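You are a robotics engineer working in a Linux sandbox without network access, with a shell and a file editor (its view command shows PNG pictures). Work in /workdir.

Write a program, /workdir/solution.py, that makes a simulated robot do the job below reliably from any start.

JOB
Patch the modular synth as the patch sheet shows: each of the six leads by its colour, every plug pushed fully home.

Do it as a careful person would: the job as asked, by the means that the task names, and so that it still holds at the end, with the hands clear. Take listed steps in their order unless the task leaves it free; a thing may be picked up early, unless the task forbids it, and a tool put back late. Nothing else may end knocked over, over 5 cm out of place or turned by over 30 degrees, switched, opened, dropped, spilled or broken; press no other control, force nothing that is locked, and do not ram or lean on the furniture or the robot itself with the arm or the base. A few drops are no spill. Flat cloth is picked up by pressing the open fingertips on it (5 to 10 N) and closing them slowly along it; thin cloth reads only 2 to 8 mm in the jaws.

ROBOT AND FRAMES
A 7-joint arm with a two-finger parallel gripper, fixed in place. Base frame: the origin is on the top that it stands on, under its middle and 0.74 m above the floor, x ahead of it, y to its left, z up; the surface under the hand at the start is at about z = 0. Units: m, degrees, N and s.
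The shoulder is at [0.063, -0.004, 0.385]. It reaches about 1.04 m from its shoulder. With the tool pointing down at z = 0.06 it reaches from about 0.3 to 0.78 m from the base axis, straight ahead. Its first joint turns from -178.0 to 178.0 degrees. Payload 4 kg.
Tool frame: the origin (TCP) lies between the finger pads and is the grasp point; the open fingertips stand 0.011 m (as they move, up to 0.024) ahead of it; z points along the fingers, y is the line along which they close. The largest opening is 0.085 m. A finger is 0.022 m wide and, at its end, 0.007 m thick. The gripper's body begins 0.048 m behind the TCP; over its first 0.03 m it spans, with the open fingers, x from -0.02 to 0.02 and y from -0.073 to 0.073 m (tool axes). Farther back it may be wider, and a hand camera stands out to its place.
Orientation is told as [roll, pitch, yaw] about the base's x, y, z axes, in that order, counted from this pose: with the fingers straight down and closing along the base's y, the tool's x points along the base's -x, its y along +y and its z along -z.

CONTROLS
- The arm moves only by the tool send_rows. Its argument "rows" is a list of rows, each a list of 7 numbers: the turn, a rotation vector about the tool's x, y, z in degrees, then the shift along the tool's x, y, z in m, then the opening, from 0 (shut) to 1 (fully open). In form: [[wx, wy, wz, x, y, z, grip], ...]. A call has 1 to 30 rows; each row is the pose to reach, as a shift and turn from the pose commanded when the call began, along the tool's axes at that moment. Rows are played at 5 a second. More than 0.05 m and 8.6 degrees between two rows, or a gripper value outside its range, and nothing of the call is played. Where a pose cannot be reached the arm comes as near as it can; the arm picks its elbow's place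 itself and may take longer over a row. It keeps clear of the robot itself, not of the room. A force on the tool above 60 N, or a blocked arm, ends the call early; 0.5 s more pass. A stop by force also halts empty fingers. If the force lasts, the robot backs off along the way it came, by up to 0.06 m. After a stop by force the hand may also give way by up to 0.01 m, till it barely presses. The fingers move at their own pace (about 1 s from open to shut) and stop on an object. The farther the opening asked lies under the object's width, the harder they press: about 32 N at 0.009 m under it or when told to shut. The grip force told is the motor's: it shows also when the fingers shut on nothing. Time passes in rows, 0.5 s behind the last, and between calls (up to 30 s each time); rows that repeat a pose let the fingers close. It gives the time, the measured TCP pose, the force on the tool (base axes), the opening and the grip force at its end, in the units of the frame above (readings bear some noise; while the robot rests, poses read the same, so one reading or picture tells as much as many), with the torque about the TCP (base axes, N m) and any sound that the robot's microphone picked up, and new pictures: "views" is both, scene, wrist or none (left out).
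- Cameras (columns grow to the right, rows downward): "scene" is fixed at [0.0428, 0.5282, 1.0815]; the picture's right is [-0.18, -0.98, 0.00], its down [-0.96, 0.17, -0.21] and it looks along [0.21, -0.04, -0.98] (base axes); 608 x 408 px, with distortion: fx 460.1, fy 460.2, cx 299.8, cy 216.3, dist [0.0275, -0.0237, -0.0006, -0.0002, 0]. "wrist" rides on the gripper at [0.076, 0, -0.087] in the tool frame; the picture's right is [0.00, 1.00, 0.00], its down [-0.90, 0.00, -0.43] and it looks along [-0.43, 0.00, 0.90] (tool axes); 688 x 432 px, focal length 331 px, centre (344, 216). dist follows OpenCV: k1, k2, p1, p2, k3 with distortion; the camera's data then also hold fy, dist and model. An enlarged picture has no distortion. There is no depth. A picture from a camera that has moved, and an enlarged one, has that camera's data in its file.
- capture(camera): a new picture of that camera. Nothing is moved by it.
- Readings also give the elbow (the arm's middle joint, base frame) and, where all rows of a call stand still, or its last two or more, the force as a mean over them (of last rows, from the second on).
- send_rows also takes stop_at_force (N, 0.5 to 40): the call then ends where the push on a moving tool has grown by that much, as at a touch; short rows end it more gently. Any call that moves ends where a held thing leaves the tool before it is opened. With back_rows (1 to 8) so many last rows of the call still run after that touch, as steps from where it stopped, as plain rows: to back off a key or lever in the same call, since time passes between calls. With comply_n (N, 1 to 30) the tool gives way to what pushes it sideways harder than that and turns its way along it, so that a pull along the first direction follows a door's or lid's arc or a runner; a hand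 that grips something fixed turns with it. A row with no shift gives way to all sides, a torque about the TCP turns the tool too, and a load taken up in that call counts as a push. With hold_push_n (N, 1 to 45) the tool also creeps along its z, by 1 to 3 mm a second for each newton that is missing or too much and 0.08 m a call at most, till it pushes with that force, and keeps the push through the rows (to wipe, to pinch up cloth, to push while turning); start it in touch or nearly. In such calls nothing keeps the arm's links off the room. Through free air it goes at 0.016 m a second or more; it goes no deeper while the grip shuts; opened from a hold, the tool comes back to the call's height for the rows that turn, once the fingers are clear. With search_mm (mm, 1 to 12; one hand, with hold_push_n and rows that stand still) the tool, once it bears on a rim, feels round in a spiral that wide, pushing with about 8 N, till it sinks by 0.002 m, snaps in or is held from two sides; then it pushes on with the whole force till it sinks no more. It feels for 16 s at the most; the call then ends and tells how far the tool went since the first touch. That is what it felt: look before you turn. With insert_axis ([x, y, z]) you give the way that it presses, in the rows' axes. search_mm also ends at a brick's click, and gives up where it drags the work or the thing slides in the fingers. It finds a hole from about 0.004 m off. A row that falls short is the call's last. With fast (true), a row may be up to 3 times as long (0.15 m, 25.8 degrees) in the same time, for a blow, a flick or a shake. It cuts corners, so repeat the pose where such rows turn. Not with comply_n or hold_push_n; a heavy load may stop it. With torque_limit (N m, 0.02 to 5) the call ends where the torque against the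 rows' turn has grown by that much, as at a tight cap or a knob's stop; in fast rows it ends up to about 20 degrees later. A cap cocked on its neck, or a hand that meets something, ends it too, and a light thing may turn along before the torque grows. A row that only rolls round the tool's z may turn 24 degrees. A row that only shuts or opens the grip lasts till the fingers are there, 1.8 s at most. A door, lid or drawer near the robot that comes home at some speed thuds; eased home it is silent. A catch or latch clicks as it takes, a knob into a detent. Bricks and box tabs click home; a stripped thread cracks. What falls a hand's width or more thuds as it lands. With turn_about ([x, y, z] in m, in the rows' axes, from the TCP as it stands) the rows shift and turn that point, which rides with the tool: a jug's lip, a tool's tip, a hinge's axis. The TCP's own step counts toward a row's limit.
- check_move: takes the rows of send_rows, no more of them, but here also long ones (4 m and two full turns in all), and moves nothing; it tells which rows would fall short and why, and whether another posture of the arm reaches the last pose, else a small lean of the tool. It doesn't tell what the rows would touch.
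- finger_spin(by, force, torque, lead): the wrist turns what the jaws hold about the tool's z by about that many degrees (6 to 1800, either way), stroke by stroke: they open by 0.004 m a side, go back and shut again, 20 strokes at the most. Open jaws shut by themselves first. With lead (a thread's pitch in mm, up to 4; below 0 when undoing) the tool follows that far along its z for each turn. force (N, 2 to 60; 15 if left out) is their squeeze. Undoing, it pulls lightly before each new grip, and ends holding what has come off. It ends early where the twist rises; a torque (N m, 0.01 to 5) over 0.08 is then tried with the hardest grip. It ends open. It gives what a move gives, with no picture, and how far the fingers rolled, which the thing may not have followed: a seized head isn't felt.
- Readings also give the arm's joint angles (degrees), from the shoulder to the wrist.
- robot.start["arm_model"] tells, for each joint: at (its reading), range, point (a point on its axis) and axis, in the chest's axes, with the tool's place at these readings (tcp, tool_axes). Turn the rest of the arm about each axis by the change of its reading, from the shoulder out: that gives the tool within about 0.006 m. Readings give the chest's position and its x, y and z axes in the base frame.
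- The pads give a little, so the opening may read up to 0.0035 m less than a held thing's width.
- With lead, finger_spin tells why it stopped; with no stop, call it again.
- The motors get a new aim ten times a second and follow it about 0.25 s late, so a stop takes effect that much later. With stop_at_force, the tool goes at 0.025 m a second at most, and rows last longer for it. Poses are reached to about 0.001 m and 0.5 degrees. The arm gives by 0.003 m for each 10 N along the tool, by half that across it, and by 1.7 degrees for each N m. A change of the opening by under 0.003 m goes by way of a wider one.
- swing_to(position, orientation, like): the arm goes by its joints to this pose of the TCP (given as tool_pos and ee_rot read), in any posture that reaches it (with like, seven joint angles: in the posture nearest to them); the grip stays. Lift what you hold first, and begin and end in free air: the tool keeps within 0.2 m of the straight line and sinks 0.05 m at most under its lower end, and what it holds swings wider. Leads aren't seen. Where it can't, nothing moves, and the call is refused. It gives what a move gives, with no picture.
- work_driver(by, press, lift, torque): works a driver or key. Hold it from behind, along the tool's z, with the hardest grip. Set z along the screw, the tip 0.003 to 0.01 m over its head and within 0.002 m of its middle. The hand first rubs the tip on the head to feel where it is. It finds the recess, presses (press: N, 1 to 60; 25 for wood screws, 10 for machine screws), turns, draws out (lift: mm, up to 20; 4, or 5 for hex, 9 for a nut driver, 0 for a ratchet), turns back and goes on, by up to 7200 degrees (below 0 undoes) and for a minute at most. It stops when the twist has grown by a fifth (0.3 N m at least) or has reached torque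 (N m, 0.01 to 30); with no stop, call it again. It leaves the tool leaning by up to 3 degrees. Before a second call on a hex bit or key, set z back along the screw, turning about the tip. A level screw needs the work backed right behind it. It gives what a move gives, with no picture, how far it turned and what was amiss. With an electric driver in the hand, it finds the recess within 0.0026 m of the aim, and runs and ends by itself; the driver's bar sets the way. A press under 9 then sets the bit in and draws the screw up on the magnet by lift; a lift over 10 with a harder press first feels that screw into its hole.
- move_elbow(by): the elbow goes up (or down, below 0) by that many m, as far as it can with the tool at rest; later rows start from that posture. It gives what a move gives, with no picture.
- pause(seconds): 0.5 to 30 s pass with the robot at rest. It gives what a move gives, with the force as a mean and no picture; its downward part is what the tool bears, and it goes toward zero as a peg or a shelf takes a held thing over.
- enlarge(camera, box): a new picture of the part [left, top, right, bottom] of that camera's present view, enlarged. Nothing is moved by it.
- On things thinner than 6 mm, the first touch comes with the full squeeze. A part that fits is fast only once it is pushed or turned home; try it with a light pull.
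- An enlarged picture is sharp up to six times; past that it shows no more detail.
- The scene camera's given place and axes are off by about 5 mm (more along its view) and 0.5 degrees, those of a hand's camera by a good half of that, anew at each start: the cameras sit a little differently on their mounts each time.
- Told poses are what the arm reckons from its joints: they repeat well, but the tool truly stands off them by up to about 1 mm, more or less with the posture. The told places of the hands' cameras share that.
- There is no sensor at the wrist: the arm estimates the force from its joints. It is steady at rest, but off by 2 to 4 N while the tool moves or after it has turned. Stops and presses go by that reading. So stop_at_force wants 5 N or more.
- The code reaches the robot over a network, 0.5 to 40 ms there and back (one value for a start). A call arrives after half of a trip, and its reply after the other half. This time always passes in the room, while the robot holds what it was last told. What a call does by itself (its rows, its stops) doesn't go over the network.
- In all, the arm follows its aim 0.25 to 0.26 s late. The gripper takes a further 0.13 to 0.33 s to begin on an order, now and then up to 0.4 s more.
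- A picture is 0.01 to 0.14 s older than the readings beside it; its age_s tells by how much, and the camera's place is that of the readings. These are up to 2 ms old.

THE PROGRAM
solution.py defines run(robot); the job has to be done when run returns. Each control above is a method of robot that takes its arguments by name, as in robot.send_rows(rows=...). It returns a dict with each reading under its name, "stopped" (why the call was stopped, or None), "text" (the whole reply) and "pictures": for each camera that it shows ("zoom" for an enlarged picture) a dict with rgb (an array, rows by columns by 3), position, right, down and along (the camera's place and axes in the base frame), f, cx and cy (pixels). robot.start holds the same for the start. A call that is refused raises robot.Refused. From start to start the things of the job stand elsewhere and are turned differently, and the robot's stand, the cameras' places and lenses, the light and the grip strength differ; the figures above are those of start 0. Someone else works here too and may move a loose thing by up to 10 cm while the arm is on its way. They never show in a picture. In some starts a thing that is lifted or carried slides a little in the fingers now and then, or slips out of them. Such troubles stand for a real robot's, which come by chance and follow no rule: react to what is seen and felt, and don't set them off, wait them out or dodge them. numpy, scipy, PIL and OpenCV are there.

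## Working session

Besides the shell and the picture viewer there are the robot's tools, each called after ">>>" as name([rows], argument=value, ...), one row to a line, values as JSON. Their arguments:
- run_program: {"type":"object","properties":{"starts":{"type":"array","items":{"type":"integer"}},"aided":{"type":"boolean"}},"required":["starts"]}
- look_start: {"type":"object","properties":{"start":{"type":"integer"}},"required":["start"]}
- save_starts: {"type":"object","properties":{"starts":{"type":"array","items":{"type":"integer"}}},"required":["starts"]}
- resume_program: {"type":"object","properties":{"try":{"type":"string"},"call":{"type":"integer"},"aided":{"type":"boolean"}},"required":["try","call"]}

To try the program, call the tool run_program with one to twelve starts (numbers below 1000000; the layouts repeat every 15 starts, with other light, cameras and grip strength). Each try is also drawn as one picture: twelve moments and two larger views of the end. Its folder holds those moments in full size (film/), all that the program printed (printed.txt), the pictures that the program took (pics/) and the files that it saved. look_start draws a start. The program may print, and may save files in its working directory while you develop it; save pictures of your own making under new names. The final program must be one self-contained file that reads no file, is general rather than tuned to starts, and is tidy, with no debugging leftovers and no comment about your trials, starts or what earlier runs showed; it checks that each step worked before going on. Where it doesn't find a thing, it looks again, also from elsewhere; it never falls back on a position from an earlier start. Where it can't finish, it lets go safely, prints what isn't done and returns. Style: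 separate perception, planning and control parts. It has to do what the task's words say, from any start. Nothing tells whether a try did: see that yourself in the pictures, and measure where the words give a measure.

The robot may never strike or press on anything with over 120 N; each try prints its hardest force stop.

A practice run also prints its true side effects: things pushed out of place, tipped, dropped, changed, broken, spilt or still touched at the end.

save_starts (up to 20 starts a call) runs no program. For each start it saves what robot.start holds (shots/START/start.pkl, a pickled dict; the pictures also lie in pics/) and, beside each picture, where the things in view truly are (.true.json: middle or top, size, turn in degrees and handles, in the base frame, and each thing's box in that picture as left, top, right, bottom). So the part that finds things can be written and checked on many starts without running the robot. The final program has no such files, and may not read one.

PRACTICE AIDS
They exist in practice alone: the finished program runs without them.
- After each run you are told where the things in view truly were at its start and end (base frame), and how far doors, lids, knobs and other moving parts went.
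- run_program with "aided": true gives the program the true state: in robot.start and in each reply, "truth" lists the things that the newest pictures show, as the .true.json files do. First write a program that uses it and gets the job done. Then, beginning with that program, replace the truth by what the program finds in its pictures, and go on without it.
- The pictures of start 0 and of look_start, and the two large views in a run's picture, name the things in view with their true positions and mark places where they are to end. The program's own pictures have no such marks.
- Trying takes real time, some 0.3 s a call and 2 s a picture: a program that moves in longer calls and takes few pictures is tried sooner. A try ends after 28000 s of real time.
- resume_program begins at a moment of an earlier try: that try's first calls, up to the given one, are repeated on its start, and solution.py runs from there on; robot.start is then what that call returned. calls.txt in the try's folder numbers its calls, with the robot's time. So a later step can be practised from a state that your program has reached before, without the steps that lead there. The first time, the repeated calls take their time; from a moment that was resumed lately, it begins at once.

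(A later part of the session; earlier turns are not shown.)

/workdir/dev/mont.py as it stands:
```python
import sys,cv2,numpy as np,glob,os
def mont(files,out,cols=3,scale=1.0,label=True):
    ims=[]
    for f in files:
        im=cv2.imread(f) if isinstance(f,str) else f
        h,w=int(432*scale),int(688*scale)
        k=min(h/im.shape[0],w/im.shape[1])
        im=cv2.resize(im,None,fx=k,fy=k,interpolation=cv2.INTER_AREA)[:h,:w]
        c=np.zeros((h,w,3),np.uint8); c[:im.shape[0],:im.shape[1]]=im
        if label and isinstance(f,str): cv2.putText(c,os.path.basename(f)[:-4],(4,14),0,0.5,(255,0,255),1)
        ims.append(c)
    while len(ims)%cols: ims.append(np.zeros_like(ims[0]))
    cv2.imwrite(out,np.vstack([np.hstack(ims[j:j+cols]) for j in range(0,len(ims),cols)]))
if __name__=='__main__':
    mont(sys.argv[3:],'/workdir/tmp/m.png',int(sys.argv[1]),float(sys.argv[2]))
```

```bash
cd /workdir && cat src/m_plan.py src/n_path.py
```

```text
# ----------------------------------------------------------------------------------------------------
# Planning
# ----------------------------------------------------------------------------------------------------

class Kinematics:
    """The arm's geometry.  All methods work on batches: one posture or pose to a row."""

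    WRIST_ROOM = 0.29

    def __init__(self, start):
        model = start["arm_model"]
        chest = Pose(np.array(start["chest position"]), np.array(start["chest axes"]).T)
        self.reference = np.radians(model["at"])
        self.limits = np.radians(model["range"]).T
        self.points = chest.to_base(model["point"])
        self.axes = unit(model["axis"]) @ chest.R.T
        self.tool = Pose(chest.to_base(model["tcp"]), chest.R @ np.array(model["tool_axes"]).T)
        tcp, axes, joints, _ = (part[0] for part in self.forward(np.zeros((1, 7))))
        self.shoulder, self.stretched_axes = np.r_[joints[0, :2], joints[1, 2]], axes
        self.upper_arm, self.forearm, self.hand = np.diff([joints[1, 2], joints[3, 2], joints[5, 2], tcp[2]])

    def forward(self, q):
        """The tool's places and axes, and the joints' places and axes."""
        R, t = np.tile(np.eye(3), (len(q), 1, 1)), np.zeros((len(q), 3))
        points, axes = [], []
        for point, axis, angle in zip(self.points, self.axes, (q - self.reference).T):
            points.append(R @ point + t)
            axes.append(R @ axis)
            skew = np.cross(np.eye(3), axis)
            angle = angle[:, None, None]
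            R = R @ (np.eye(3) + np.sin(angle) * skew + (1 - np.cos(angle)) * (skew @ skew))
            t = points[-1] - R @ point
        return R @ self.tool.p + t, R @ self.tool.R, np.stack(points, 1), np.stack(axes, 1)

    def pose_at(self, q):
        p, R, _, _ = self.forward(q[None])
        return Pose(p[0], R[0])

    def follow(self, q, p, R, rounds=2):
        """The postures after least joint motion to nearby poses, as the arm itself picks them."""
        for _ in range(rounds):
            tcp, tool_axes, points, axes = self.forward(q)
            miss = np.concatenate([p - tcp, rotvec_of(R @ tool_axes.transpose(0, 2, 1))], -1)
            columns = np.concatenate([np.cross(axes, tcp[:, None] - points), axes], -1)
            square = columns.transpose(0, 2, 1) @ columns + 1e-5 * np.eye(6)
            q = q + (columns @ np.linalg.solve(square, miss[..., None]))[..., 0]
        return q

    def postures(self, p, R, swivels):
        """Postures for the poses, for each swivel of the elbow and both bends of the wrist.

        Returns those within the joints' ranges, and for each the index of its pose.
        """
        index, swivel, bend = (a.ravel() for a in np.meshgrid(np.arange(len(p)), swivels, (1, -1)))
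        span = (p - self.hand * R[:, :, 2] - self.shoulder)[index]
        length = np.linalg.norm(span, axis=1)
        fold = (length ** 2 - self.upper_arm ** 2 - self.forearm ** 2) / (2 * self.upper_arm * self.forearm)
        elbow = np.arccos(np.clip(fold, -1, 1))
        across = unit(np.cross(UP, span))
        hinge = across * np.cos(swivel)[:, None] + np.cross(unit(span), across) * np.sin(swivel)[:, None]
        lift = np.arctan2(self.forearm * np.sin(elbow), self.upper_arm + self.forearm * np.cos(elbow))
        upper = unit(span) * np.cos(lift)[:, None] + np.cross(unit(span), hinge) * np.sin(lift)[:, None]
        upper_axes = np.stack([np.cross(hinge, upper), hinge, upper], -1)
        fore_axes = upper_axes @ turn(np.outer(elbow, [0, 1, 0]))
        shoulder = self._ball_angles(upper_axes, np.where((upper[:, :2] * span[:, :2]).sum(1) < 0, -1, 1))
        wrist = self._ball_angles(fore_axes.transpose(0, 2, 1) @ R[index] @ self.stretched_axes.T, bend)
        q = np.column_stack([shoulder * [1, 1, -1], elbow, wrist * [-1, 1, -1]])
        keep = (self.leeway(q) > 0) & (np.abs(fold) < 0.97)
        if not keep.any():
            return q[keep], index[keep]
        return self.follow(q[keep], p[index[keep]], R[index[keep]]), index[keep]

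    @staticmethod
    def _ball_angles(R, sign):
        """Turns about z, y and z that make up R, the middle one with the given sign."""
        return np.column_stack([np.arctan2(sign * R[:, 1, 2], sign * R[:, 0, 2]),
                                sign * np.arccos(np.clip(R[:, 2, 2], -1, 1)),
                                np.arctan2(sign * R[:, 2, 1], -sign * R[:, 2, 0])])

    def uncramped(self, pose, pivot):
        """The pose, turned about a point as little as it takes to keep the wrist away from the shoulder."""
        to_wrist, to_shoulder = pose.p - self.hand * pose.R[:, 2] - pivot, self.shoulder - pivot
        a, b = np.linalg.norm([to_wrist, to_shoulder], axis=1)
        wanted, now = np.arccos(np.clip([(a ** 2 + b ** 2 - self.WRIST_ROOM ** 2) / 2, to_wrist @ to_shoulder] / (a * b), -1, 1))
        away = turn(max(wanted - now, 0) * unit(np.cross(to_shoulder, to_wrist)))
        return Pose(pivot + away @ (pose.p - pivot), away @ pose.R)

    def leeway(self, q):
        """How far the joints keep from the ends of their ranges and from a stretched elbow."""
        ends = np.minimum(q - self.limits[0], self.limits[1] - q).min(-1) - 2 * DEG
        return np.minimum(ends, q[..., 3] - 15 * DEG)


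def hand_balls(opening):
    """Balls (x, y, z, radius in the tool frame) that enclose the hand, with more margin farther back."""
    pad = opening / 2 / MM
    balls = []
    for a, b in itertools.product((-1, 1), repeat=2):
        balls += [(a * 8, b * (pad + 3.5), 20.5, 3.5)]
        balls += [(a * 4, b * (pad + 7), z, 7.5) for z in (11, 1, -9)]
        balls += [(a * 7, b * (pad + 8), z, 10) for z in (-21, -33)]
        balls += [(a * 11, b * (pad + 8), z, 11) for z in (-48, -63, -78)]
        balls += [(a * 6, b * (pad + 27), -28, 11), (a * 6, b * (pad + 39), -48, 11), (a * 6, b * 59, -70, 13)]
        balls += [(-52, b * 11, -108 + a * 13, 12)]
    balls += [(0, y, -85, 27) for y in (-20, 20)]
    balls += [(83, 0, -108, 24), (55, 0, -125, 15)]
    balls += [(60, y, -164, 29) for y in (-25, 25)]
    balls += [(0, 0, z, 46) for z in (-130, -165, -200, -235, -270)]
    return np.array(balls) * MM


class Room:
    """What the arm must keep clear of: a floor, boxes (frame, low, high) and rods (end, end, radius)."""

    UNSURVEYED_HEIGHT, CLUTTER_HEIGHT, LOOP_HEIGHT, CRUISE_HEIGHT = 0.33, 22 * MM, 0.11, 0.21

    def __init__(self, kinematics):
        self.kinematics = kinematics
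        self.floor = self.UNSURVEYED_HEIGHT
        self.boxes = {"stand": (Pose(np.zeros(3), np.eye(3)), (-0.11, -0.16, -1.0), (0.138, 0.24, 0.103))}
        self.rods = {"mast": (np.array([-0.05, 0.17, 0.1]), np.array([-0.05, 0.17, 1.2]), 0.04)}

    def gap(self, points):
        """The distance from each point to the nearest thing."""
        gap = points[..., 2] - self.floor
        for frame, low, high in self.boxes.values():
            local = frame.to_local(points)
            out = np.maximum(np.subtract(low, local), local - high)
            gap = np.minimum(gap, np.linalg.norm(np.maximum(out, 0), axis=-1) + np.minimum(out.max(-1), 0))
        for a, b, radius in self.rods.values():
            gap = np.minimum(gap, segment_gap(points, a, b) - radius)
        return gap

    def hand_gap(self, p, R, opening):
        balls = hand_balls(opening)
        return (self.gap(p[:, None] + balls[:, :3] @ R.transpose(0, 2, 1)) - balls[:, 3]).min(1)

    def arm_gap(self, q):
        """The gap that the links keep from the room, and the hand from the robot's own column and upper arm."""
        p, R, joints, _ = self.kinematics.forward(q)
        shoulder, elbow, wrist = joints[:, 1:2], joints[:, 3:4], joints[:, 5:6]
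        share = np.linspace(0, 1, 6)[:, None]
        links = np.concatenate([elbow + share * (wrist - elbow), elbow + 0.75 * share * (shoulder - elbow)], 1)
        balls = hand_balls(0.0)[::2]
        hand = p[:, None] + balls[:, :3] @ R.transpose(0, 2, 1)
        own = np.minimum(segment_gap(hand, shoulder * [1, 1, 0], shoulder), segment_gap(hand, shoulder, elbow))
        return np.minimum(self.gap(links).min(1) - 0.06, (own - balls[:, 3]).min(1) - 0.07)

    def allows(self, q, opening, margin=0.0):
        p, R, _, _ = self.kinematics.forward(q)
        return (self.kinematics.leeway(q) > 0) & (self.arm_gap(q) > 0) & (self.hand_gap(p, R, opening) > margin)

    def add_synth(self, synth):
        (left, right), (front, back) = PANEL_U, PANEL_V
        self.boxes["panel"] = (synth, (left, front - 2 * MM, -1.0), (right, back + 2 * MM, 0.0))
        for name, u in (("left cheek", left - CHEEK_WIDTH), ("right cheek", right)):
            self.boxes[name] = (synth, (u, front - 4 * MM, -1.0), (u + CHEEK_WIDTH, back + 4 * MM, CHEEK_HEIGHT))
        low, high = (left - TRAY_RIM, front - TRAY_RIM), (right + TRAY_RIM, back + TRAY_RIM)
        self.boxes["tray"] = (synth, (*low, -1.0), (*high, TRAY_HEIGHT - PANEL_HEIGHT))
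        reach = KNOB_RADIUS + 1 * MM
        self.boxes["knobs"] = (synth, (left, KNOB_V - reach, 0.0), (right, KNOB_V + reach, KNOB_HEIGHT + 1 * MM))
        self.boxes["far end"] = (synth, (right + 45 * MM, -0.3, -1.0), (1.0, 0.5, 25 * MM))

    def add_sheet(self, sheet):
        low, high = np.array([(-1.0, -2.7, -4.0), (COLUMNS, 5.4, 0.0)]) * sheet.pitch
        self.boxes["sheet"] = (sheet.frame, low - 12 * MM, high + 12 * MM)

    def add_plug(self, name, plug):
        self.rods[name] = (plug.face, plug.tail, BODY_RADIUS)

    def with_floor(self, floor):
        room = copy.copy(self)
        room.floor = floor
        return room

    def with_loops(self):
        """The room with the space over the panel shut off, where the leads stand in loops."""
        room = copy.copy(self)
        if "panel" in self.boxes:
            synth, low, high = self.boxes["panel"]
            room.boxes = dict(self.boxes, loops=(synth, np.subtract(low, 40 * MM), np.add(high, (40 * MM, 0, self.LOOP_HEIGHT))))
        return room


SWIVELS = np.array([-50, -35, -20, -10, 0, 10, 20, 35, 50]) * DEG


def posture_cost(kinematics, q, current):
    """Prefers short swings, a raised elbow and joints well inside their ranges."""
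    cramp = np.maximum(0, 1 - kinematics.leeway(q) / (15 * DEG))
    return np.abs(q - current).max(1) + 0.2 * distance(q, current) + 0.4 * q[:, 2] ** 2 + cramp ** 2


def plan_view(room, current, camera, target, wanted, opening, apart_from=()):
    """A posture in which the hand camera sees `target` from about `wanted` (a vector from the target).

    `camera` is the camera's frame on the tool.  The line of sight differs well from those in `apart_from`.
    """
    lines = [unit(wanted)] + [heading(a * DEG, e * DEG) for e in (80, 68, 55, 42) for a in range(0, 360, 30)]
    lines = np.array([line for line in lines if line @ unit(wanted) > np.cos(40 * DEG)
                      and all(line @ unit(other) < np.cos(22 * DEG) for other in apart_from)]).reshape(-1, 3)
    which, roll, scale = (a.ravel() for a in np.meshgrid(np.arange(len(lines)), np.arange(0, 360, 20) * DEG, (1, 1.25)))
    sight = -lines[which]
    right = unit(np.cross(sight, heading(roll)))
    aim = camera.R @ unit([0, -0.25, 1])
    on_tool = np.column_stack([camera.R[:, 0], np.cross(aim, camera.R[:, 0]), aim])
    R = np.stack([right, np.cross(sight, right), sight], -1) @ on_tool.T
    p = target - sight * (scale * np.linalg.norm(wanted))[:, None] - R @ camera.p
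    q, index = room.kinematics.postures(p, R, SWIVELS[2:-2:2])
    off_line = np.arccos(np.clip(-sight[index] @ unit(wanted), -1, 1))
    cost = posture_cost(room.kinematics, q, current) + 3 * off_line + 3 * scale[index]
    return first_allowed(room, q[np.argsort(cost)], opening, 25 * MM)


def first_allowed(room, postures, opening, margin):
    for k in range(0, len(postures), 100):
        batch = postures[k:k + 100]
        allowed = room.allows(batch, opening, margin)
        if allowed.any():
            return batch[np.argmax(allowed)]
    return None


def plan_swing(room, start, goal, opening):
    """Postures to pass, the goal last, such that straight moves of the joints between them are free."""
    kinematics = room.kinematics
    ends = kinematics.forward(np.array([start, goal]))
    margin = min(25 * MM, 0.7 * room.hand_gap(ends[0], ends[1], opening).min())

    def free(a, b):
        q = np.linspace(a, b, 3 + int(np.abs(b - a).max() / (3 * DEG)))
        p, R, _, _ = kinematics.forward(q)
        tame = segment_gap(p, p[0], p[-1]).max() < 0.17 and p[:, 2].min() > min(p[0, 2], p[-1, 2]) - 0.04
        arm = room.arm_gap(q)
        return tame and room.hand_gap(p, R, opening).min() >= margin and arm.min() > min(0, arm[0] - 1 * MM)

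    if free(start, goal):
        return [goal]
    for rise in np.array([10, 20, 35, 50]) * DEG:
        for unfold in (0.0, 0.7):
            lift = rise * np.array([0, -1, 0, -unfold, 0, 0, 0])
            for shares in ((0.5,), (0.2, 0.8), (0.0, 0.5, 1.0)):
                route = [start + share * (goal - start) + lift for share in shares] + [goal]
                if (kinematics.leeway(np.array(route)) > 0).all() and all(map(free, [start] + route, route)):
                    return route
    return None


def path_rows(waypoints, step, turn_step, blend):
    """Poses along straight lines through the waypoints, the first left out, at most a step apart.

    Starts, stops and corners are smoothed by two running means over `blend` poses.
    """
    lengths = [max(distance(a.p, b.p) / step, a.angle_to(b) / turn_step, 1e-6) for a, b in zip(waypoints, waypoints[1:])]
    marks = np.r_[0, np.cumsum(lengths)]
    places = np.interp(np.linspace(0, marks[-1], int(np.ceil(marks[-1])) + 1), marks, np.arange(len(marks)))
    places = np.pad(np.minimum(places, len(lengths) - 1e-9), 2 * blend - 2, "edge")
    line = [waypoints[int(place)].toward(waypoints[int(place) + 1], place % 1) for place in places]
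    weights = np.convolve(np.ones(blend), np.ones(blend)) / blend ** 2
    windows = [line[k:k + len(weights)] for k in range(1, len(line) - len(weights) + 1)]
    return [Pose(weights @ [pose.p for pose in window],
                 Rotation.from_matrix([pose.R for pose in window]).mean(weights).as_matrix()) for window in windows]
```

```bash
cd /workdir && cat src/o_transfer.py src/r_ctl.py
```

```text
def grip_for(slant):
    """A plug in the tool frame, held with the given angle between its axis and the fingers.

    The pads reach down to the plug's underside and leave its front face free.
    """
    axis, above = np.array([np.sin(slant), 0, np.cos(slant)]), np.array([np.cos(slant), 0, -np.sin(slant)])
    corners = PAD_CORNER * np.array([[1, 1, 1], [-1, 1, 1]])
    free = np.interp(slant / DEG, (30, 60, 80, 120), (5 * MM, 3.5 * MM, 1 * MM, 3 * MM))
    return Plug((corners[1] @ axis + free) * axis + ((corners @ above).min() + BODY_RADIUS) * above, axis)


def holding(held, plug, side):
    """The tool pose that puts the held plug in the place of `plug`, with the jaws closing along `side`."""
    under = unit(np.cross(held.axis, JAW_AXIS))
    on_tool = np.column_stack([held.axis, np.cross(under, held.axis), under])
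    axes = np.column_stack([plug.axis, side, np.cross(plug.axis, side)]) @ on_tool.T
    return Pose(plug.face - axes @ held.face, axes)


def carrying(held, face, lean, dip=90 * DEG):
    """The tool pose that holds a plug at `face`, its pin dipping from the azimuth `lean`."""
    return holding(held, Plug(face, heading(lean, -dip)), heading(lean - 90 * DEG))


def backed_off(pose, by):
    return pose.shifted(-by * pose.R[:, 2])


def sampled(waypoints, steps=3):
    """Places and axes along straight lines through the waypoints."""
    p, R = np.array([pose.p for pose in waypoints]), np.array([pose.R for pose in waypoints])
    leg, share = np.repeat(np.arange(len(p) - 1), steps), np.tile(np.arange(1, steps + 1) / steps, len(p) - 1)[:, None]
    turns = rotvec_of(R[:-1].transpose(0, 2, 1) @ R[1:])
    return np.vstack([p[:1], p[leg] + share * (p[leg + 1] - p[leg])]), np.vstack([R[:1], R[leg] @ turn(share * turns[leg])])


def shortfall(value, wanted):
    return np.maximum(0, 1 - value / wanted) ** 2


class Grasp:
    """A way to pick a plug up, with the hand turned by `skew` from the plug's heading.

    The closing jaws straighten a skewed plug.
    """

    PIVOT, MOST_ASKEW = 16 * MM, 52 * DEG

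    def __init__(self, room, plug, slant, skew):
        side = heading(azimuth_of(plug.axis) + skew - 90 * DEG)
        axis = unit(plug.axis - (plug.axis @ side) * side)
        self.slant, self.skew, self.askew = slant, skew, abs(np.arcsin(plug.axis @ side))
        self.held = grip_for(slant)
        self.opening = PICK_OPENING + 0.25 * MM * self.askew / DEG
        self.pose = holding(self.held, Plug(plug.point(-self.PIVOT) + self.PIVOT * axis, axis), side)
        self.over = self.pose.shifted(20 * MM * np.cross(side, axis))
        hover = backed_off(self.pose, 70 * MM).shifted(15 * MM * UP)
        hover = room.kinematics.uncramped(hover, plug.middle)
        self.lookouts = [hover.shifted(way * 35 * MM * hover.R[:, 1]) for way in (-1, 1)]
        entry = self.lookouts[0].shifted(max(room.CRUISE_HEIGHT - hover.p[2], 0) * UP)
        self.entry = room.kinematics.uncramped(entry, entry.p)

    def gap(self, room):
        way = [self.entry, *self.lookouts, self.over, self.pose.toward(self.over, 0.2)]
        return room.hand_gap(*sampled(way), self.opening).min()


@dataclass
class Transfer:
    """How a plug is picked up, from which posture, and which way the hand leans at the end."""
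    cost: float
    grasp: Grasp
    lean: float
    posture: np.ndarray


def strain_along(room, q, p, R):
    """The cost of following each path from each posture; it is infinite where the arm cannot."""
    kinematics = room.kinematics
    leeway, gap, jerk = np.full(len(q), np.inf), np.full(len(q), np.inf), np.zeros(len(q))
    for k in range(p.shape[1]):
        before, q = q, kinematics.follow(q, p[:, k], R[:, k])
        leeway, gap = np.minimum(leeway, kinematics.leeway(q)), np.minimum(gap, room.arm_gap(q))
        jerk = np.maximum(jerk, np.abs(q - before).max(1))
    cost = 1.5 * shortfall(leeway, 12 * DEG) + 2 * shortfall(gap, 30 * MM) + jerk + 0.3 * q[:, 2] ** 2
    return np.where((leeway > 0) & (gap > 0) & (jerk < 70 * DEG), cost, np.inf)


def plan_transfer(room, current, plug, delivery, swing=True):
    """The best way to pick a plug up such that the delivery can follow without letting go; else None.

    Without `swing` the arm goes on from its current posture.
    """
    low_room = room.with_floor(min(room.floor, plug.middle[2] - 12 * MM, delivery.place[2] - 12 * MM))
    best = None
    for slant in delivery.SLANTS:
        slant_cost = delivery.SLANT_COST * abs(slant - delivery.SLANTS[0])
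        if best and best.cost < slant_cost + 1.5:
            break
        leans = delivery.leans(low_room, grip_for(slant))
        options = []
        for skew in np.arange(-170, 181, 10) * DEG:
            grasp = Grasp(room, plug, slant, skew)
            if grasp.askew < Grasp.MOST_ASKEW and grasp.gap(low_room) > 0:
                cost = slant_cost + 4 * grasp.askew ** 2 + 0.5 * abs(skew)
                options += [Transfer(cost + lean_cost, grasp, lean, None) for lean, lean_cost in leans]
        options.sort(key=lambda option: option.cost)
        for k in range(0, min(len(options), 96), 16):
            if not best or options[k].cost + 0.5 < best.cost:
                found = best_of(options[k:k + 16], room, low_room, current, delivery, swing)
                best = found if found and (not best or found.cost < best.cost) else best
    return best


def best_of(options, room, low_room, current, delivery, swing):
    """The cheapest of the transfers that the arm can follow, completed with its posture and strain; else None."""
    kinematics = room.kinematics
    lead_in = [] if swing else [kinematics.pose_at(current)]
    paths, free = [], []
    for option in options:
        grasp = option.grasp
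        route = [grasp.over] + delivery.route(kinematics, grasp.held, grasp.over, option.lean)
        if low_room.hand_gap(*sampled(route), 2 * BODY_RADIUS).min() > 0:
            free.append(option)
            paths.append(sampled((lead_in or [grasp.entry, *grasp.lookouts]) + [grasp.pose] + route[1:]))
    if not free:
        return None
    p, R = map(np.array, zip(*paths))
    q, index = kinematics.postures(p[:, 0], R[:, 0], SWIVELS) if swing else (np.tile(current, (len(p), 1)), np.arange(len(p)))
    if not len(q):
        return None
    cost = (np.array([option.cost for option in free])[index] + strain_along(room, q, p[index], R[index])
            + 0.15 * posture_cost(kinematics, q, current))
    k = np.argmin(cost)
    return Transfer(cost[k], free[index[k]].grasp, free[index[k]].lean, q[k]) if np.isfinite(cost[k]) else None


class Delivery:
    """Carries a plug to `place`.

    The lead's other plug is either seated at the point `anchor`, or hangs free and is laid down as `laid`.
    """

    OVER_LOOPS = 75 * MM
    HANGING = 0.2  # how far the free plug's tip hangs under the held one
    OVERHANG = 60 * MM  # and how far behind it

    def __init__(self, synth, place, anchor, laid):
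        self.synth, self.place, self.anchor, self.laid = synth, place, anchor, laid

    def route(self, kinematics, held, start, lean):
        """The tool's poses from `start` to just over the place."""
        plug, ending = held.carried_by(start), self.ending(held, lean)
        if self.anchor is not None:
            lift = max(self.synth.p[2] + 0.6 * self.OVER_LOOPS - plug.face[2], 0)
            lifted = start.shifted(lift * UP + 0.1 * (self.anchor - plug.face) * [1, 1, 0])
            poses = [lifted.toward(ending[0], share) for share in (0, 0.25, 0.5, 0.75)]
        else:
            height, dip = self.synth.p[2] + self.OVER_LOOPS + self.HANGING, np.arccos(held.axis[0])
            drag = azimuth_of(-self.laid.axis)
            over_spot = self.laid.point(PIN_LENGTH) - BODY_RADIUS * UP + self.OVERHANG * heading(drag)
            lifted = Pose(start.p, start.R @ turn(-max(0, 0.75 * dip + np.arcsin(plug.axis[2])) * JAW_AXIS))
            lifted = lifted.shifted((height - held.carried_by(lifted).face[2]) * UP - 0.1 * plug.axis * [1, 1, 0])
            high = carrying(held, np.r_[over_spot[:2], height], drag, dip)
            touch = carrying(held, over_spot + self.HANGING * UP, drag, dip)
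            poses = [start.toward(lifted, 0.5), lifted, lifted.toward(high, 0.5), high, touch]
        return [kinematics.uncramped(pose, pose.to_base(held.face)) for pose in poses + ending[:1]] + ending[1:]


class Insertion(Delivery):
    """Carries a plug to a jack, upright."""

    SLANTS, SLANT_COST = np.array([30, 34, 38, 43, 48, 54, 60]) * DEG, 8
    HOVER = PIN_LENGTH + 6 * MM

    def __init__(self, synth, jack, anchor=None, laid=None):
        super().__init__(synth, synth.to_base(jack_place(jack)), anchor, laid)
        self.jack = jack

    def leans(self, room, held):
        """The ways that the hand can lean at the jack, each with its cost."""
        liked = azimuth_of(self.synth.R[:, 1]) + (-30 if self.anchor is None else 45) * DEG
        offsets = np.arange(-165, 181, 15) * DEG
        poses = [carrying(held, self.place + 3 * MM * UP, liked + offset) for offset in offsets]
        gaps = room.hand_gap(np.array([q.p for q in poses]), np.array([q.R for q in poses]), RELEASE_OPENING)
        costs = offsets ** 2 + 3 * shortfall(gaps, 6 * MM)
        return [(liked + offsets[k], costs[k]) for k in np.argsort(costs) if gaps[k] > 0][:8]

    def ending(self, held, lean):
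        return [carrying(held, self.place + height * UP, lean) for height in (self.OVER_LOOPS, self.HOVER)]


class Placement(Delivery):
    """Lays a plug down anew when it cannot be picked up at a slant fit for plugging."""

    SLANTS, SLANT_COST = np.array([80, 70, 90, 60, 100, 50, 110, 40, 120, 30]) * DEG, 2

    def leans(self, room, held):
        """The headings that the plug may get, each with its cost; the cable turns it back by a part."""
        liked = azimuth_of(self.synth.R[:, 0]) + 250 * DEG
        return [(liked + offset, offset ** 2) for offset in np.array([0, -25, 25, -50]) * DEG]

    def ending(self, held, lean):
        over = np.r_[self.place[:2], self.synth.p[2] + 0.6 * self.OVER_LOOPS]
        return [carrying(held, face, lean, 0.0) for face in (over, self.place + 4 * MM * UP)]


def laying_place(synth, jack):
    """Where the free plug of a lead is laid when its other plug goes to the jack: to the left, off the cheek."""
    tip = np.array([jack_place(jack)[0] - 0.19, 45 * MM, BODY_RADIUS])
    if tip[0] < PANEL_U[0] - 30 * MM:
        tip[2] += TRAY_HEIGHT - PANEL_HEIGHT
    else:
        tip[0] = max(tip[0], PANEL_U[0] + 20 * MM)
    axis = heading(190 * DEG)
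    return Plug(tip - PIN_LENGTH * axis, axis).carried_by(synth)


# ----------------------------------------------------------------------------------------------------
# Control
# ----------------------------------------------------------------------------------------------------

class Arm:
    """Moves the robot in the base frame and takes its pictures."""

    ROW_TIME, MOST_ROWS, TURN_SPEED = 0.2, 30, 40 * DEG

    def __init__(self, robot):
        self.robot = robot
        self.reading = robot.start
        self.aim = self.pose
        self.opening = min(self.width, FULL_OPENING)
        self.mount = np.zeros(6)
        self.lens = View(robot.start["pictures"]["wrist"])
        self.camera = Pose(self.pose.to_local(self.lens.told.p), self.pose.R.T @ self.lens.told.R)

    @property
    def pose(self):
        axes = Rotation.from_euler("xyz", self.reading["ee_rot"], degrees=True).as_matrix() @ TOOL_DOWN
        return Pose(np.array(self.reading["tool_pos"], float), axes)

    @property
    def posture(self):
        return np.radians(self.reading["joint angles"])

    @property
    def width(self):
        return self.reading["gripper_width"]

    def _send(self, poses, **options):
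        rows = [[*np.degrees(rotvec_of(self.aim.R.T @ pose.R)), *self.aim.to_local(pose.p), self.opening / FULL_OPENING]
                for pose in poses]
        self.reading = self.robot.send_rows(rows=np.array(rows).tolist(), **options)
        self.aim = self.pose if self.reading["stopped"] else poses[-1]
        return not self.reading["stopped"]

    def move(self, waypoints, speed=0.2, opening=None, blend=2, **options):
        """Goes through the poses in straight lines, easing in and out.  Tells whether it got there."""
        if opening is not None:
            self.opening = opening
        poses = path_rows([self.aim] + list(waypoints), speed * self.ROW_TIME, self.TURN_SPEED * self.ROW_TIME, blend)
        calls = -(-len(poses) // self.MOST_ROWS)
        size = -(-len(poses) // calls)
        for k in range(0, len(poses), size):
            if not self._send(poses[k:k + size], **options):
                return False
        return True

    def set_opening(self, opening):
        self.opening = opening
        self._send([self.aim])

    def swing(self, pose, posture):
        angles = Rotation.from_matrix(pose.R @ TOOL_DOWN).as_euler("xyz", degrees=True)
        try:
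            self.reading = self.robot.swing_to(position=pose.p.tolist(), orientation=angles.tolist(),
                                               like=np.degrees(posture).tolist())
        except self.robot.Refused:
            return False
        self.aim = self.pose if self.reading["stopped"] else pose
        return not self.reading["stopped"]

    def look(self):
        return self._wrist_view(self.robot.capture(camera="wrist")["pictures"]["wrist"])

    def look_closely(self, point, half):
        """An enlarged view that shows `half` to each side of a point."""
        pixel, depth = self.lens.project(self.lens.told.to_base(self.camera.to_local(self.pose.to_local(point)))), \
            distance(point, self.pose.to_base(self.camera.p))
        size = np.array(self.lens.visible.shape[::-1])
        reach = min(half * self.lens.focal[0] / depth, size.min() / 2)
        pixel = np.clip(pixel, reach, size - reach)
        box = np.r_[pixel - reach, pixel + reach].round().astype(int).tolist()
        return self._wrist_view(self.robot.enlarge(camera="wrist", box=box)["pictures"]["zoom"])

    def press_down(self, force, search):
        """Feels for a hole under the held pin and pushes into it.  Tells whether something snapped in."""
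        self._send([self.aim] * 10, hold_push_n=force, search_mm=search / MM, insert_axis=(-UP @ self.aim.R).tolist())
        self.aim = self.pose
        return "snap" in self.reading["text"].partition("heard:")[2].partition("\n")[0]

    def _wrist_view(self, picture):
        view = View(picture, self.mount)
        view.mask_fingers(self.pose, self.width)
        return view
```

```bash
cd /workdir && cat src/t_job.py dev/log.py dev/e7.py mk.sh lg.sh
```

```text
# ----------------------------------------------------------------------------------------------------
# The job
# ----------------------------------------------------------------------------------------------------

class Patcher:
    """Does the job step by step, and keeps what is known about the scene."""

    MOST_TRIES = 6

    def __init__(self, robot):
        self.robot = robot
        self.arm = Arm(robot)
        self.kinematics = Kinematics(robot.start)
        self.room = Room(self.kinematics)
        self.synth, self.patch = None, {}
        self.loose = {}
        self.expected = {}
        self.seated = set()

    def go_to(self, posture):
        route = plan_swing(self.room.with_loops(), self.arm.posture, posture, self.arm.opening)
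        if not route or not all(self.arm.swing(self.kinematics.pose_at(q), q) for q in route):
            raise Setback("the arm found no way")

    def rise(self, back=0.0):
        """Draws the hand back along its fingers, and then up over the leads."""
        clear = backed_off(self.arm.aim, back)
        high = clear.shifted(max(Room.CRUISE_HEIGHT - clear.p[2], 0) * UP)
        self.arm.move([self.kinematics.uncramped(pose, pose.p) for pose in (clear, high)], speed=0.12)

    def views_of(self, target, lines, half=None):
        """Pictures of a point from about the given vectors, as far as the arm can take them."""
        views = []
        for line in lines:
            posture = plan_view(self.room.with_loops(), self.arm.posture, self.arm.camera, target, line, self.arm.opening,
                                [view.camera.p - target for view in views])
            if posture is not None:
                self.go_to(posture)
                views.append(self.arm.look_closely(target, half) if half else self.arm.look())
        return views

    def survey(self):
        arm, room = self.arm, self.room
        rough, _ = spot_synth(View(self.robot.start["pictures"]["scene"]))
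        arm.move([arm.aim.shifted(max(0.38 - arm.aim.p[2], 0) * UP)], opening=PICK_OPENING)
        u, v = rough.R[:, 0], rough.R[:, 1]
        views = self.views_of(rough.to_base([0.03, 0.3, 0.05]), [0.4 * UP - 0.25 * v + side * u for side in (-0.1, 0.1)])
        sheet = read_sheet(*views)
        self.patch = sheet.patch
        room.add_sheet(sheet)
        room.add_synth(rough)
        room.floor = room.CLUTTER_HEIGHT
        views = self.views_of(rough.to_base([0.126, 0.02, 0]), [0.25 * unit(w) for w in (UP, UP + 0.7 * v, UP - 0.7 * u)])
        self.synth, arm.mount, miss = fit_synth(views, rough)
        room.add_synth(self.synth)
        centre = self.synth.to_base([-0.2, 0.17, -0.04])
        views = self.views_of(centre, [0.3 * unit(UP + side * u) for side in (0.25, -0.25)])
        for colour in HUES:
            plugs = self.believable(PlugFinder(views, colour).search(centre, 0.2, np.arange(6, 24, 4) * MM))
            self.expected[colour] = centre
            if plugs:
                self.loose[colour] = plugs[0]

    def believable(self, plugs, least_score=0.15):
        """Those of the plugs that show well and lie neither inside a known thing nor where a plug is seated."""
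        room = self.room.with_floor(0.0)
        return [plug for plug in plugs
                if plug.score > least_score and room.gap(plug.point(np.array([-5, -12, -20]) * MM)).min() > 0]

    def locate(self, colour):
        u, v = self.synth.R[:, 0], self.synth.R[:, 1]
        centre = self.expected[colour]
        views = self.views_of(centre, [0.25 * unit(UP + 0.3 * v + side * u) for side in (0.3, -0.3)], 0.11)
        return self.believable(PlugFinder(views, colour).search(centre, 0.11))

    def look_at_plug(self, colour, plug, grasp):
        views = []
        for lookout in grasp.lookouts:
            self.arm.move([lookout], opening=grasp.opening)
            views.append(self.arm.look_closely(plug.middle, 50 * MM))
        finder = PlugFinder(views, colour)
        plugs = self.believable(finder.search(plug.middle, 40 * MM), 0.2)
        if not plugs:
            raise Setback(f"the {colour} plug is not where it was")
        return finder.polish(plugs[0])

    def look_at_grip(self, colour, held):
        """The plug in the tool frame as the jaws now hold it."""
        arm = self.arm
        if not 9 * MM < arm.width < 12.5 * MM:
            raise Setback(f"the jaws do not hold the {colour} plug")
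        guess = held.carried_by(arm.pose)
        view = arm.look_closely(guess.middle, 35 * MM)
        return PlugFinder([view], colour).in_hand(guess, arm.pose.R[:, 1]).seen_from(arm.pose)

    def pick(self, colour, plug, plan, delivery):
        arm, room = self.arm, self.room
        self.go_to(plan.posture)
        plug = self.look_at_plug(colour, plug, plan.grasp)
        plan = plan_transfer(room, arm.posture, plug, delivery, swing=False)
        if plan is None:
            self.loose[colour] = plug
            raise Setback(f"the {colour} plug needs another posture")
        grasp = plan.grasp
        arm.move([grasp.over], speed=0.12, opening=grasp.opening)
        arm.move([grasp.pose.shifted(-0.7 * MM * UP)], speed=0.025, stop_at_force=12)
        arm.aim = arm.pose
        held = grasp.held.carried_by(grasp.pose).seen_from(arm.pose)
        arm.set_opening(0.0)
        arm.move([grasp.over], speed=0.1)
        return self.look_at_grip(colour, Plug(held.face * [1, 0, 1], unit(held.axis * [1, 0, 1]))), plan.lean

    def insert(self, colour, held, delivery, lean):
        arm = self.arm
        arm.move(delivery.route(self.kinematics, held, arm.aim, lean), speed=0.14, blend=4)
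        held = self.look_at_grip(colour, held)
        arm.move([carrying(held, delivery.place + (PIN_LENGTH + 3 * MM) * UP, lean)], speed=0.05)
        snapped = arm.press_down(15, 5 * MM)
        depth = held.carried_by(arm.pose).face[2] - delivery.place[2]
        if not snapped:
            raise RuntimeError(f"no snap {depth}")
        self.seated.add(delivery.jack)
        self.room.add_plug(delivery.jack, Plug(delivery.place, -UP))
        arm.set_opening(RELEASE_OPENING)
        self.rise(55 * MM)
        return depth

    def set_down(self, held, delivery, lean):
        arm = self.arm
        arm.move(delivery.route(self.kinematics, held, arm.aim, lean), speed=0.14, blend=4)
        arm.move([arm.aim.shifted(-4 * MM * UP)], speed=0.025, stop_at_force=10)
        arm.set_opening(RELEASE_OPENING)
        self.rise()

    def move_plug(self, colour, jack, anchor):
        """Takes a loose plug of the lead to the jack, or else lays it down where that can be done next."""
        laid = laying_place(self.synth, max(self.patch[colour], key=lambda jack: jack[1]))
        plugs = [self.loose.pop(colour)] if colour in self.loose else self.locate(colour)
        deliveries = Insertion(self.synth, jack, anchor, laid), Placement(self.synth, laid.face, anchor, laid)
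        for delivery, plug in itertools.product(deliveries, plugs[:1]):
            plan = plan_transfer(self.room, self.arm.posture, plug, delivery)
            if plan:
                break
        else:
            raise Setback(f"no {colour} plug can be picked up")
        self.expected[colour] = plug.middle
        held, lean = self.pick(colour, plug, plan, delivery)
        self.expected[colour] = laid.middle
        if isinstance(delivery, Insertion):
            self.insert(colour, held, delivery, lean)
        else:
            self.set_down(held, delivery, lean)

    def patch_lead(self, colour):
        jacks = sorted(self.patch[colour], key=lambda jack: -jack[1])
        for _ in range(self.MOST_TRIES):
            free = [jack for jack in jacks if jack not in self.seated]
            anchors = [self.synth.to_base(jack_place(jack)) for jack in jacks if jack in self.seated]
            if not free:
                return
            try:
                self.move_plug(colour, free[0], anchors[0] if anchors else None)
            except Setback as setback:
                print("Setback:", setback)
                self.arm.set_opening(PICK_OPENING)
                self.rise()


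np.set_printoptions(precision=4,suppress=True,linewidth=200)
_LOG=open('log.txt','a'); _J=[None]
def L(*a): print(*a,file=_LOG,flush=True)
def _S(): return _J[0].synth if _J[0] is not None and _J[0].synth is not None else Pose(np.zeros(3),np.eye(3))
def _mm(p): return '('+' '.join(f'{x*1000:.1f}' for x in p)+')'
def _f(x):
    S=_S()
    if isinstance(x,Plug):
        if np.linalg.norm(x.face)<0.07: return f"Held[c{_mm(x.point(-.009))} pitch{np.arctan2(x.axis[0],x.axis[2])/DEG:.1f} yaw{np.arcsin(x.axis[1])/DEG:.1f} s{x.score:.2f}]"
        l=x.seen_from(S); return f"Plug[c{_mm(l.point(-.009))} az{azimuth_of(l.axis)/DEG%360:.0f} dip{-np.arcsin(l.axis[2])/DEG:.0f} s{x.score:.2f}]"
    if isinstance(x,Transfer): return f"Transfer[c{x.cost:.1f} slant{x.grasp.slant/DEG:.0f} skew{x.grasp.skew/DEG:.0f} lean{(x.lean-azimuth_of(S.R[:,0]))/DEG%360:.0f} {np.degrees(x.posture).round().astype(int)}]"
    if isinstance(x,Pose): return f"Pose[{x.p} {azimuth_of(x.R[:,0])/DEG:.1f}]"
    if isinstance(x,Sheet): return f"Sheet[{x.frame.p} {x.pitch:.4f} {x.patch}]"
    if isinstance(x,(list,tuple)): return '['+', '.join(map(_f,x[:4]))+']'
    if isinstance(x,float): return f'{x:.4f}'
    if isinstance(x,(str,int,np.ndarray,type(None),np.bool_,set)): return str(x)
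    return type(x).__name__
def _truth(T,colour):
    S=_S(); tool=_J[0].arm.pose
    for t in T:
        if colour and t['name']==colour+' patch plug':
            c=tool.to_local(t['centre']); dip=90-t.get('tilt',0); extra=''
            if np.linalg.norm(c)<0.06:
                A=[heading((t['yaw']+90+k)*DEG,-dip*DEG)@tool.R for k in (0,180)]
                extra=f"tool c{_mm(c)} "+' | '.join(f"pitch{np.arctan2(a[0],a[2])/DEG:.1f} yaw{np.arcsin(a[1])/DEG:.1f}" for a in A if a[0]>-0.2)
            elif dip>85 and abs(S.to_local(t['centre'])[2]-0.009)<0.002 and 'locate' not in _STACK: continue
            L(f"        true {colour} c{_mm(S.to_local(t['centre']))} az{(t['yaw']+90-azimuth_of(S.R[:,0])/DEG)%180:.0f}|{(t['yaw']+90-azimuth_of(S.R[:,0])/DEG)%180+180:.0f} dip{dip}",extra)
class Logged:
    def __init__(s,r):
        s._r=r; s.start=r.start; s.Refused=r.Refused; s.n=0; s.truth=r.start.get('truth'); s.colour=None; s.last=r.start
    def __getattr__(s,name):
        f=getattr(s._r,name)
        def g(**kw):
            import pickle
            try: r=f(**kw)
            except s.Refused as e:
                L('   REFUSED',name,e); raise
            s.n+=1
            if 'tool_pos' in r:
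                s.last=r
                extra=[l for l in r['text'].split('\n') if not l.startswith(('clock','tool_pos','ee_rot','contact_f','mean f','moment','gripper_w','grip_f','joint','elbow','chest'))]
                L(f"      #{s.n} {name}{len(kw['rows']) if 'rows' in kw else ''} t={r['clock']} p={_mm(_S().to_local(r['tool_pos']))} F={r['contact_force']} w={r['gripper_width']} q={[round(x) for x in r['joint angles']]}",*extra)
            else: L(f"      #{s.n} {name}")
            if r.get('pictures'):
                k,pic=next(iter(r['pictures'].items())); j=_J[0]
                cv2.imwrite(f'v{s.n:03d}.png',np.asarray(pic['rgb'])[...,::-1])
                pickle.dump(dict(pic={a:b for a,b in pic.items() if a!='rgb'},kind=k,truth=r.get('truth'),colour=s.colour,tool=(j.arm.pose.p,j.arm.pose.R),width=j.arm.width,mount=j.arm.mount,synth=(_S().p,_S().R),stack=list(_STACK),seated=set(j.seated)),open(f'v{s.n:03d}.pkl','wb'))
                if r.get('truth'): s.truth=r['truth']; _truth(r['truth'],s.colour)
            return r
        return g
_STACK=[]
def _wrap(f,name):
    def g(*a,**k):
        import time
        t=time.process_time(); _STACK.append(name)
        for x in a:
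            if isinstance(x,str) and x in HUES and _J[0]: _J[0].robot.colour=x
        try: r=f(*a,**k)
        except Setback as e:
            L(' '*len(_STACK)+name,'SETBACK',e); raise
        finally: _STACK.pop()
        L(' '*len(_STACK),name,*[_f(x) for x in a if isinstance(x,(str,tuple))],'->',_f(r),f'{time.process_time()-t:.1f}s')
        return r
    return g
for _n in ('plan_transfer','fit_synth','read_sheet','plan_lay'):
    if _n in globals(): globals()[_n]=_wrap(globals()[_n],_n)
for _n,_v in list(vars(Patcher).items()):
    if callable(_v) and not isinstance(_v,staticmethod) and _n not in ('__init__','go_to','views_of','rise'): setattr(Patcher,_n,_wrap(_v,_n))
_init=Patcher.__init__
def _i(s,robot):
    _init(s,Logged(robot)); _J[0]=s
Patcher.__init__=_i

def save_state(j,name,**extra):
    import pickle
    def enc(x):
        if isinstance(x,Pose): return ('Pose',x.p,x.R)
        if isinstance(x,Plug): return ('Plug',x.face,x.axis,x.score)
        if isinstance(x,dict): return {k:enc(v) for k,v in x.items()}
        if isinstance(x,tuple): return ('tuple',*map(enc,x))
        if isinstance(x,list): return list(map(enc,x))
        return x
    d={k:enc(v) for k,v in vars(j).items() if k not in('robot','arm','kinematics','room')}
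    pickle.dump(dict(j=d,room=enc(dict(floor=j.room.floor,boxes=j.room.boxes,rods=j.room.rods)),arm=enc(dict(aim=j.arm.aim,opening=j.arm.opening,mount=j.arm.mount)),reading=j.arm.reading,start=j.robot.start,n=j.robot.n,extra=enc(extra)),open(f'state_{name}.pkl','wb'))
    L('SAVED',name,'call',j.robot.n)
def load_state(robot,path):
    import pickle
    def dec(x):
        if isinstance(x,tuple): return Pose(*x[1:]) if x[0]=='Pose' else Plug(*x[1:]) if x[0]=='Plug' else tuple(map(dec,x[1:]))
        if isinstance(x,dict): return {k:dec(v) for k,v in x.items()}
        if isinstance(x,list): return list(map(dec,x))
        return x
    d=pickle.load(open(path,'rb'))
    class R:
        start=d['start']; Refused=robot.Refused
        def __getattr__(s,n): return getattr(robot,n)
    j=Patcher(R()); vars(j).update(dec(d['j'])); vars(j.room).update(dec(d['room'])); vars(j.arm).update(dec(d['arm'])); j.arm.reading=d['reading']; j.robot.n=d['n']
    return j,dec(d['extra'])
def run(robot):
    j=Patcher(robot); j.survey()
    for c in ('orange','purple','blue','red','green','yellow'):
        save_state(j,c)
        j.patch_lead(c)
        j.robot.colour=None
        j.views_of(j.synth.to_base([0.15,0.02,0.03]),[0.3*unit(UP-0.5*j.synth.R[:,0])])
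        if not set(j.patch[c])<=j.seated: break
#!/bin/bash
cd /workdir; cat src/[a-y]_*.py dev/log.py "$@" > solution.py; python -m py_compile solution.py
#!/bin/bash
# condensed log: drops plain motion lines
for r in "$@"; do echo "=== $r"; grep -vE '^ +#[0-9]+ (send_rows|swing_to).*\]$|^ +#[0-9]+ (enlarge|capture)$|^ +(pick|move_plug|patch_lead|locate) .*-> ' /workdir/runs/$r/log.txt | uniq | sed -E 's/ F=\[[^]]*\]//; s/ q=\[[^]]*\]//; s/the tool went since the first touch//; s/^ +/ /; s/ [0-9.]+s$//' | cut -c1-${W:-190}; done
```

```bash
cd /workdir/dev && cat t_hand.py lib.py t_find.py; ls ../runs; python t_hand.py 011_start0 011_start1 012_start0 009_start0:26,29 008_start0:26,29 010_start0:27,40,66
```

```text
from lib import *
from multiprocessing import Pool
cv2.setNumThreads(1)
def one(f):
    v=lview(f); c=v.d['colour']; tool=Pose(*v.d['tool'])
    g=(Plug(*v.d['held']) if v.d.get('held') else grip_for(30*DEG)).carried_by(tool)
    t0=time.time(); q=PlugFinder([v],c).in_hand(g,tool.R[:,1])
    def d(p):
        l=p.seen_from(tool); return f"tip{(l.point(.014)*1000).round(1)} pitch{np.arctan2(l.axis[0],l.axis[2])/DEG:.1f} yaw{np.arcsin(l.axis[1])/DEG:.1f}"
    T=[]
    for t in v.d['truth'] or []:
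        if t['name']==c+' patch plug':
            for k in (0,180):
                for sg in (1,-1):
                    a=sg*heading((t['yaw']+90+k)*DEG,-(90-t.get('tilt',0))*DEG); T.append(Plug(np.array(t['centre'])+.009*a,a))
    e=''
    if T:
        t=min(T,key=lambda p:distance(p.face,g.face)+.02*distance(p.axis,q.axis)); dt=q.point(.014)-t.point(.014)
        e=f"TRUE {d(t)} err ax{dt@t.axis*1000:.1f} y{dt@tool.R[:,1]*1000:.1f} up{dt@np.cross(tool.R[:,1],t.axis)*1000:.1f}"
    im=bgr(v); P=v.project(outline_points(HELD_OUTLINE,q.face[None],q.axis[None],v.camera.p)[0][0])
    c0=v.project(q.point(-.009)).astype(int); im=cv2.resize(cv2.getRectSubPix(im,(101,351),tuple(map(float,c0))),None,fx=2,fy=2,interpolation=cv2.INTER_CUBIC)
    for x in P: cv2.circle(im,tuple(((x-c0+[50,175])*2+.5).round().astype(int).tolist()),2,(0,255,0),-1)
    cv2.putText(im,f[8:-4].replace('_start','s'),(2,695),0,0.6,(255,255,255),1)
    return f"{f[8:-4]} {c} {d(q)} s{q.score:.2f} {e}",im
if __name__=='__main__':
    fs=[]
    for r in sys.argv[1:]:
        if ':' in r: fs+=[f"../runs/{r.split(':')[0]}/v{int(k):03d}.pkl" for k in r.split(':')[1].split(',')]
        else: fs+=[f for f in sorted(glob.glob(f'../runs/{r}/v*.pkl')) if 'look_at_grip' in pickle.load(open(f,'rb'))['stack']]
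    R=Pool(2).map(one,fs)
    for l,_ in R: print(l)
    ims=[im for _,im in R][:24]; n=min(12,len(ims)); ims+=[ims[0]*0]*(-len(ims)%n)
    cv2.imwrite('../tmp/m.png',np.vstack([np.hstack(ims[k:k+n]) for k in range(0,len(ims),n)]))
import glob,json,pickle,time,sys,os
for f in sorted(glob.glob('/workdir/src/[a-y]_*.py')): exec(compile(open(f).read(),f,'exec'))
np.set_printoptions(precision=4,suppress=True,linewidth=170)
from mont import mont
def load(f):
    c=json.load(open(f[:-4]+'.json')); c['rgb']=cv2.imread(f)[...,::-1].copy(); return c
def bgr(v): return np.ascontiguousarray((v.rgb[...,::-1]*255).astype(np.uint8))
def poly(im,v,P,col=(0,255,0),closed=False): cv2.polylines(im,[(v.project(np.array(P,float))*16).clip(-1e6,1e6).astype(np.int32)],closed,col,1,cv2.LINE_AA,4)
CAMERA=Pose(np.array([0.0757,0,-0.0873]),Rotation.from_matrix(np.array([[0,1,0],[-.9032,0,-.4293],[-.4293,0,.9032]]).T).as_matrix())
def wview(f,mount=np.zeros(6),w=0.02):
    v=View(load(f),np.array(mount)); R=v.told.R@CAMERA.R.T; v.tool=Pose(v.told.p-R@CAMERA.p,R)
    if w is not None: v.mask_fingers(v.tool,w)
    return v
def drawplug(im,v,p,col=(255,0,255)):
    side=unit(np.cross(p.axis,p.face-v.camera.p))
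    pts=[(14,0),(0,0),(0,5.5),(-23,5.5),(-25,3.5),(-32,2.7),(-32,-2.7),(-25,-3.5),(-23,-5.5),(0,-5.5),(0,0)]
    poly(im,v,[p.point(a*MM)+side*r*MM for a,r in pts],col)
def lview(f,mount=None):
    d=pickle.load(open(f[:-4]+'.pkl','rb')); p=dict(d['pic'],rgb=cv2.imread(f[:-4]+'.png')[...,::-1].copy())
    v=View(p,d['mount'] if mount is None else mount); v.mask_fingers(Pose(*d['tool']),d['width']); v.d=d; v.S=Pose(*d['synth']); return v
def true_plugs(v,colour):
    out=[]
    for t in v.d['truth'] or []:
        if t['name']==colour+' patch plug':
            az,dip=(t['yaw']+90)*DEG,(90-t.get('tilt',0))*DEG
            out.append([Plug(np.array(t['centre'])+0.009*a,a) for a in (heading(az,-dip),-heading(az,-dip))])
    return out
"""offline test of search on logged view groups: t_find.py KIND run..."""
from lib import *
from multiprocessing import Pool
cv2.setNumThreads(1)
KIN=Kinematics(pickle.load(open('../shots/0/start.pkl','rb')))
def desc(p,S):
    l=p.seen_from(S); return f"c{(l.point(-.009)*1000).round().astype(int)} az{azimuth_of(l.axis)/DEG%360:.0f} dip{-np.arcsin(l.axis[2])/DEG:.0f} s{p.score:.2f}"
def groups(run,kind,n):
    fs=[f for f in sorted(glob.glob(f'../runs/{run}/v*.pkl')) if kind in pickle.load(open(f,'rb'))['stack']]
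    return [fs[k:k+n] for k in range(0,len(fs)-n+1,n)]
def one(fs):
    vs=[lview(f) for f in fs]; v=vs[0]; c=v.d['colour']; S=v.S
    room=Room(KIN); room.add_synth(S); room.floor=0
    for j in v.d['seated']: room.add_plug(j,Plug(S.to_base(jack_place(j)),-UP))
    centre=crossings(vs[0],np.array([[344,216.]]),vs[1],np.array([[344,216.]]),1)[0]
    t0=time.time(); F=PlugFinder(vs,c); P=F.search(centre,0.04 if sys.argv[1]=='look_at_plug' else 0.11,lambda p:room.gap(p)>0)
    T=[p for pair in true_plugs(v,c) for p in pair]; e=''
    if T and P:
        t=min(T,key=lambda t:distance(t.face,P[0].face)); e=f"ERR {((P[0].point(-.009)-t.point(-.009))@S.R*1000).round(1)} {np.degrees(np.arccos(min(1,t.axis@P[0].axis))):.1f}"
    return f"{fs[0][8:-4]} {c} {e} | "+' '.join([desc(p,S) for p in P[:1]]+[f'{p.score:.2f}' for p in P[1:3]])+f' {time.time()-t0:.1f}s'
if __name__=='__main__':
    G=[g for r in sys.argv[2:] for g in groups(r,sys.argv[1],int(os.environ.get('N',2)))]
    for l in Pool(2).imap(one,G): print(l)
002_start0
003_start0
004_start2
006_start19
006_start66
006_start7
006_start9
007_start0
008_start0
009_start0
010_start0
011_start0
011_start1
011_start2
012_start0
013_start0
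011_start0/v027 orange tip[ 8.8  0.5 46.6] pitch30.7 yaw0.4 s0.36 TRUE tip[ 8.4 -0.6 45.3] pitch30.7 yaw0.1 err ax1.3 y1.1 up-0.4
011_start0/v030 orange tip[ 8.5  0.5 45.4] pitch31.6 yaw1.3 s0.32 TRUE tip[ 8.2  0.9 44.7] pitch30.9 yaw1.3 err ax0.7 y-0.4 up-0.1
011_start0/v064 orange tip[10.5  5.  56.2] pitch23.2 yaw8.2 s0.28 TRUE tip[11.5  8.  53.2] pitch29.4 yaw12.6 err ax1.4 y-3.0 up-2.3
011_start0/v066 orange tip[12.1  7.2 53.8] pitch29.1 yaw11.9 s0.39 TRUE tip[11.8  7.  53.4] pitch30.1 yaw12.1 err ax0.6 y0.2 up0.1
011_start0/v082 purple tip[ 8.7  0.4 47.7] pitch29.4 yaw0.2 s0.37 
011_start0/v085 purple tip[ 8.5  0.2 46.6] pitch30.3 yaw-0.8 s0.31 
011_start0/v105 purple tip[13.2  1.  47.2] pitch38.7 yaw1.3 s0.47 
011_start0/v107 purple tip[ 7.8  1.4 49.2] pitch26.0 yaw1.6 s0.33 
011_start1/v027 orange tip[ 8.7  0.  47. ] pitch30.0 yaw0.6 s0.37 TRUE tip[ 6.9  0.2 46.9] pitch29.2 yaw0.2 err ax1.0 y-0.1 up1.4
011_start1/v030 orange tip[ 7.7 -0.1 46.4] pitch29.0 yaw0.3 s0.30 TRUE tip[ 7.5  0.1 47.2] pitch29.1 yaw-0.0 err ax-0.6 y-0.3 up0.6
012_start0/v110 purple tip[17.3  0.9 40.3] pitch55.1 yaw2.6 s0.35 
012_start0/v112 purple tip[ 6.5  1.  48.6] pitch24.0 yaw0.5 s0.30 
009_start0/v026 orange tip[ 9.9  0.3 47.6] pitch31.8 yaw0.4 s0.40 TRUE tip[10.4 -0.2 46.8] pitch33.1 yaw0.7 err ax0.4 y0.5 up-0.9
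009_start0/v029 orange tip[ 9.7  0.4 46.6] pitch32.5 yaw0.4 s0.34 TRUE tip[10.5 -0.2 46.8] pitch34.1 yaw-1.0 err ax-0.7 y0.6 up-0.6
008_start0/v026 orange tip[ 8.  -0.  45.1] pitch30.9 yaw0.2 s0.38 TRUE tip[ 7.3 -0.6 44.4] pitch30.6 yaw0.7 err ax1.0 y0.6 up0.2
008_start0/v029 orange tip[ 7.1  0.4 45.1] pitch29.2 yaw0.4 s0.37 TRUE tip[ 7.   0.8 45.5] pitch27.6 yaw0.3 err ax-0.2 y-0.3 up0.3
010_start0/v027 orange tip[ 9.3  1.1 49.2] pitch28.8 yaw1.8 s0.40 TRUE tip[ 8.6  0.2 48.8] pitch29.0 yaw1.6 err ax0.7 y1.0 up0.3
010_start0/v040 blue tip[ 4.8 -3.4 52.1] pitch16.7 yaw-4.9 s0.39 TRUE tip[ 9.8 -3.  48.6] pitch30.0 yaw-5.6 err ax0.6 y-0.4 up-6.1
010_start0/v066 green tip[ 4.6 -3.2 51.9] pitch16.4 yaw-4.9 s0.35 TRUE tip[ 9.6 -3.4 48.8] pitch29.8 yaw-5.3 err ax0.2 y0.2 up-5.9
```

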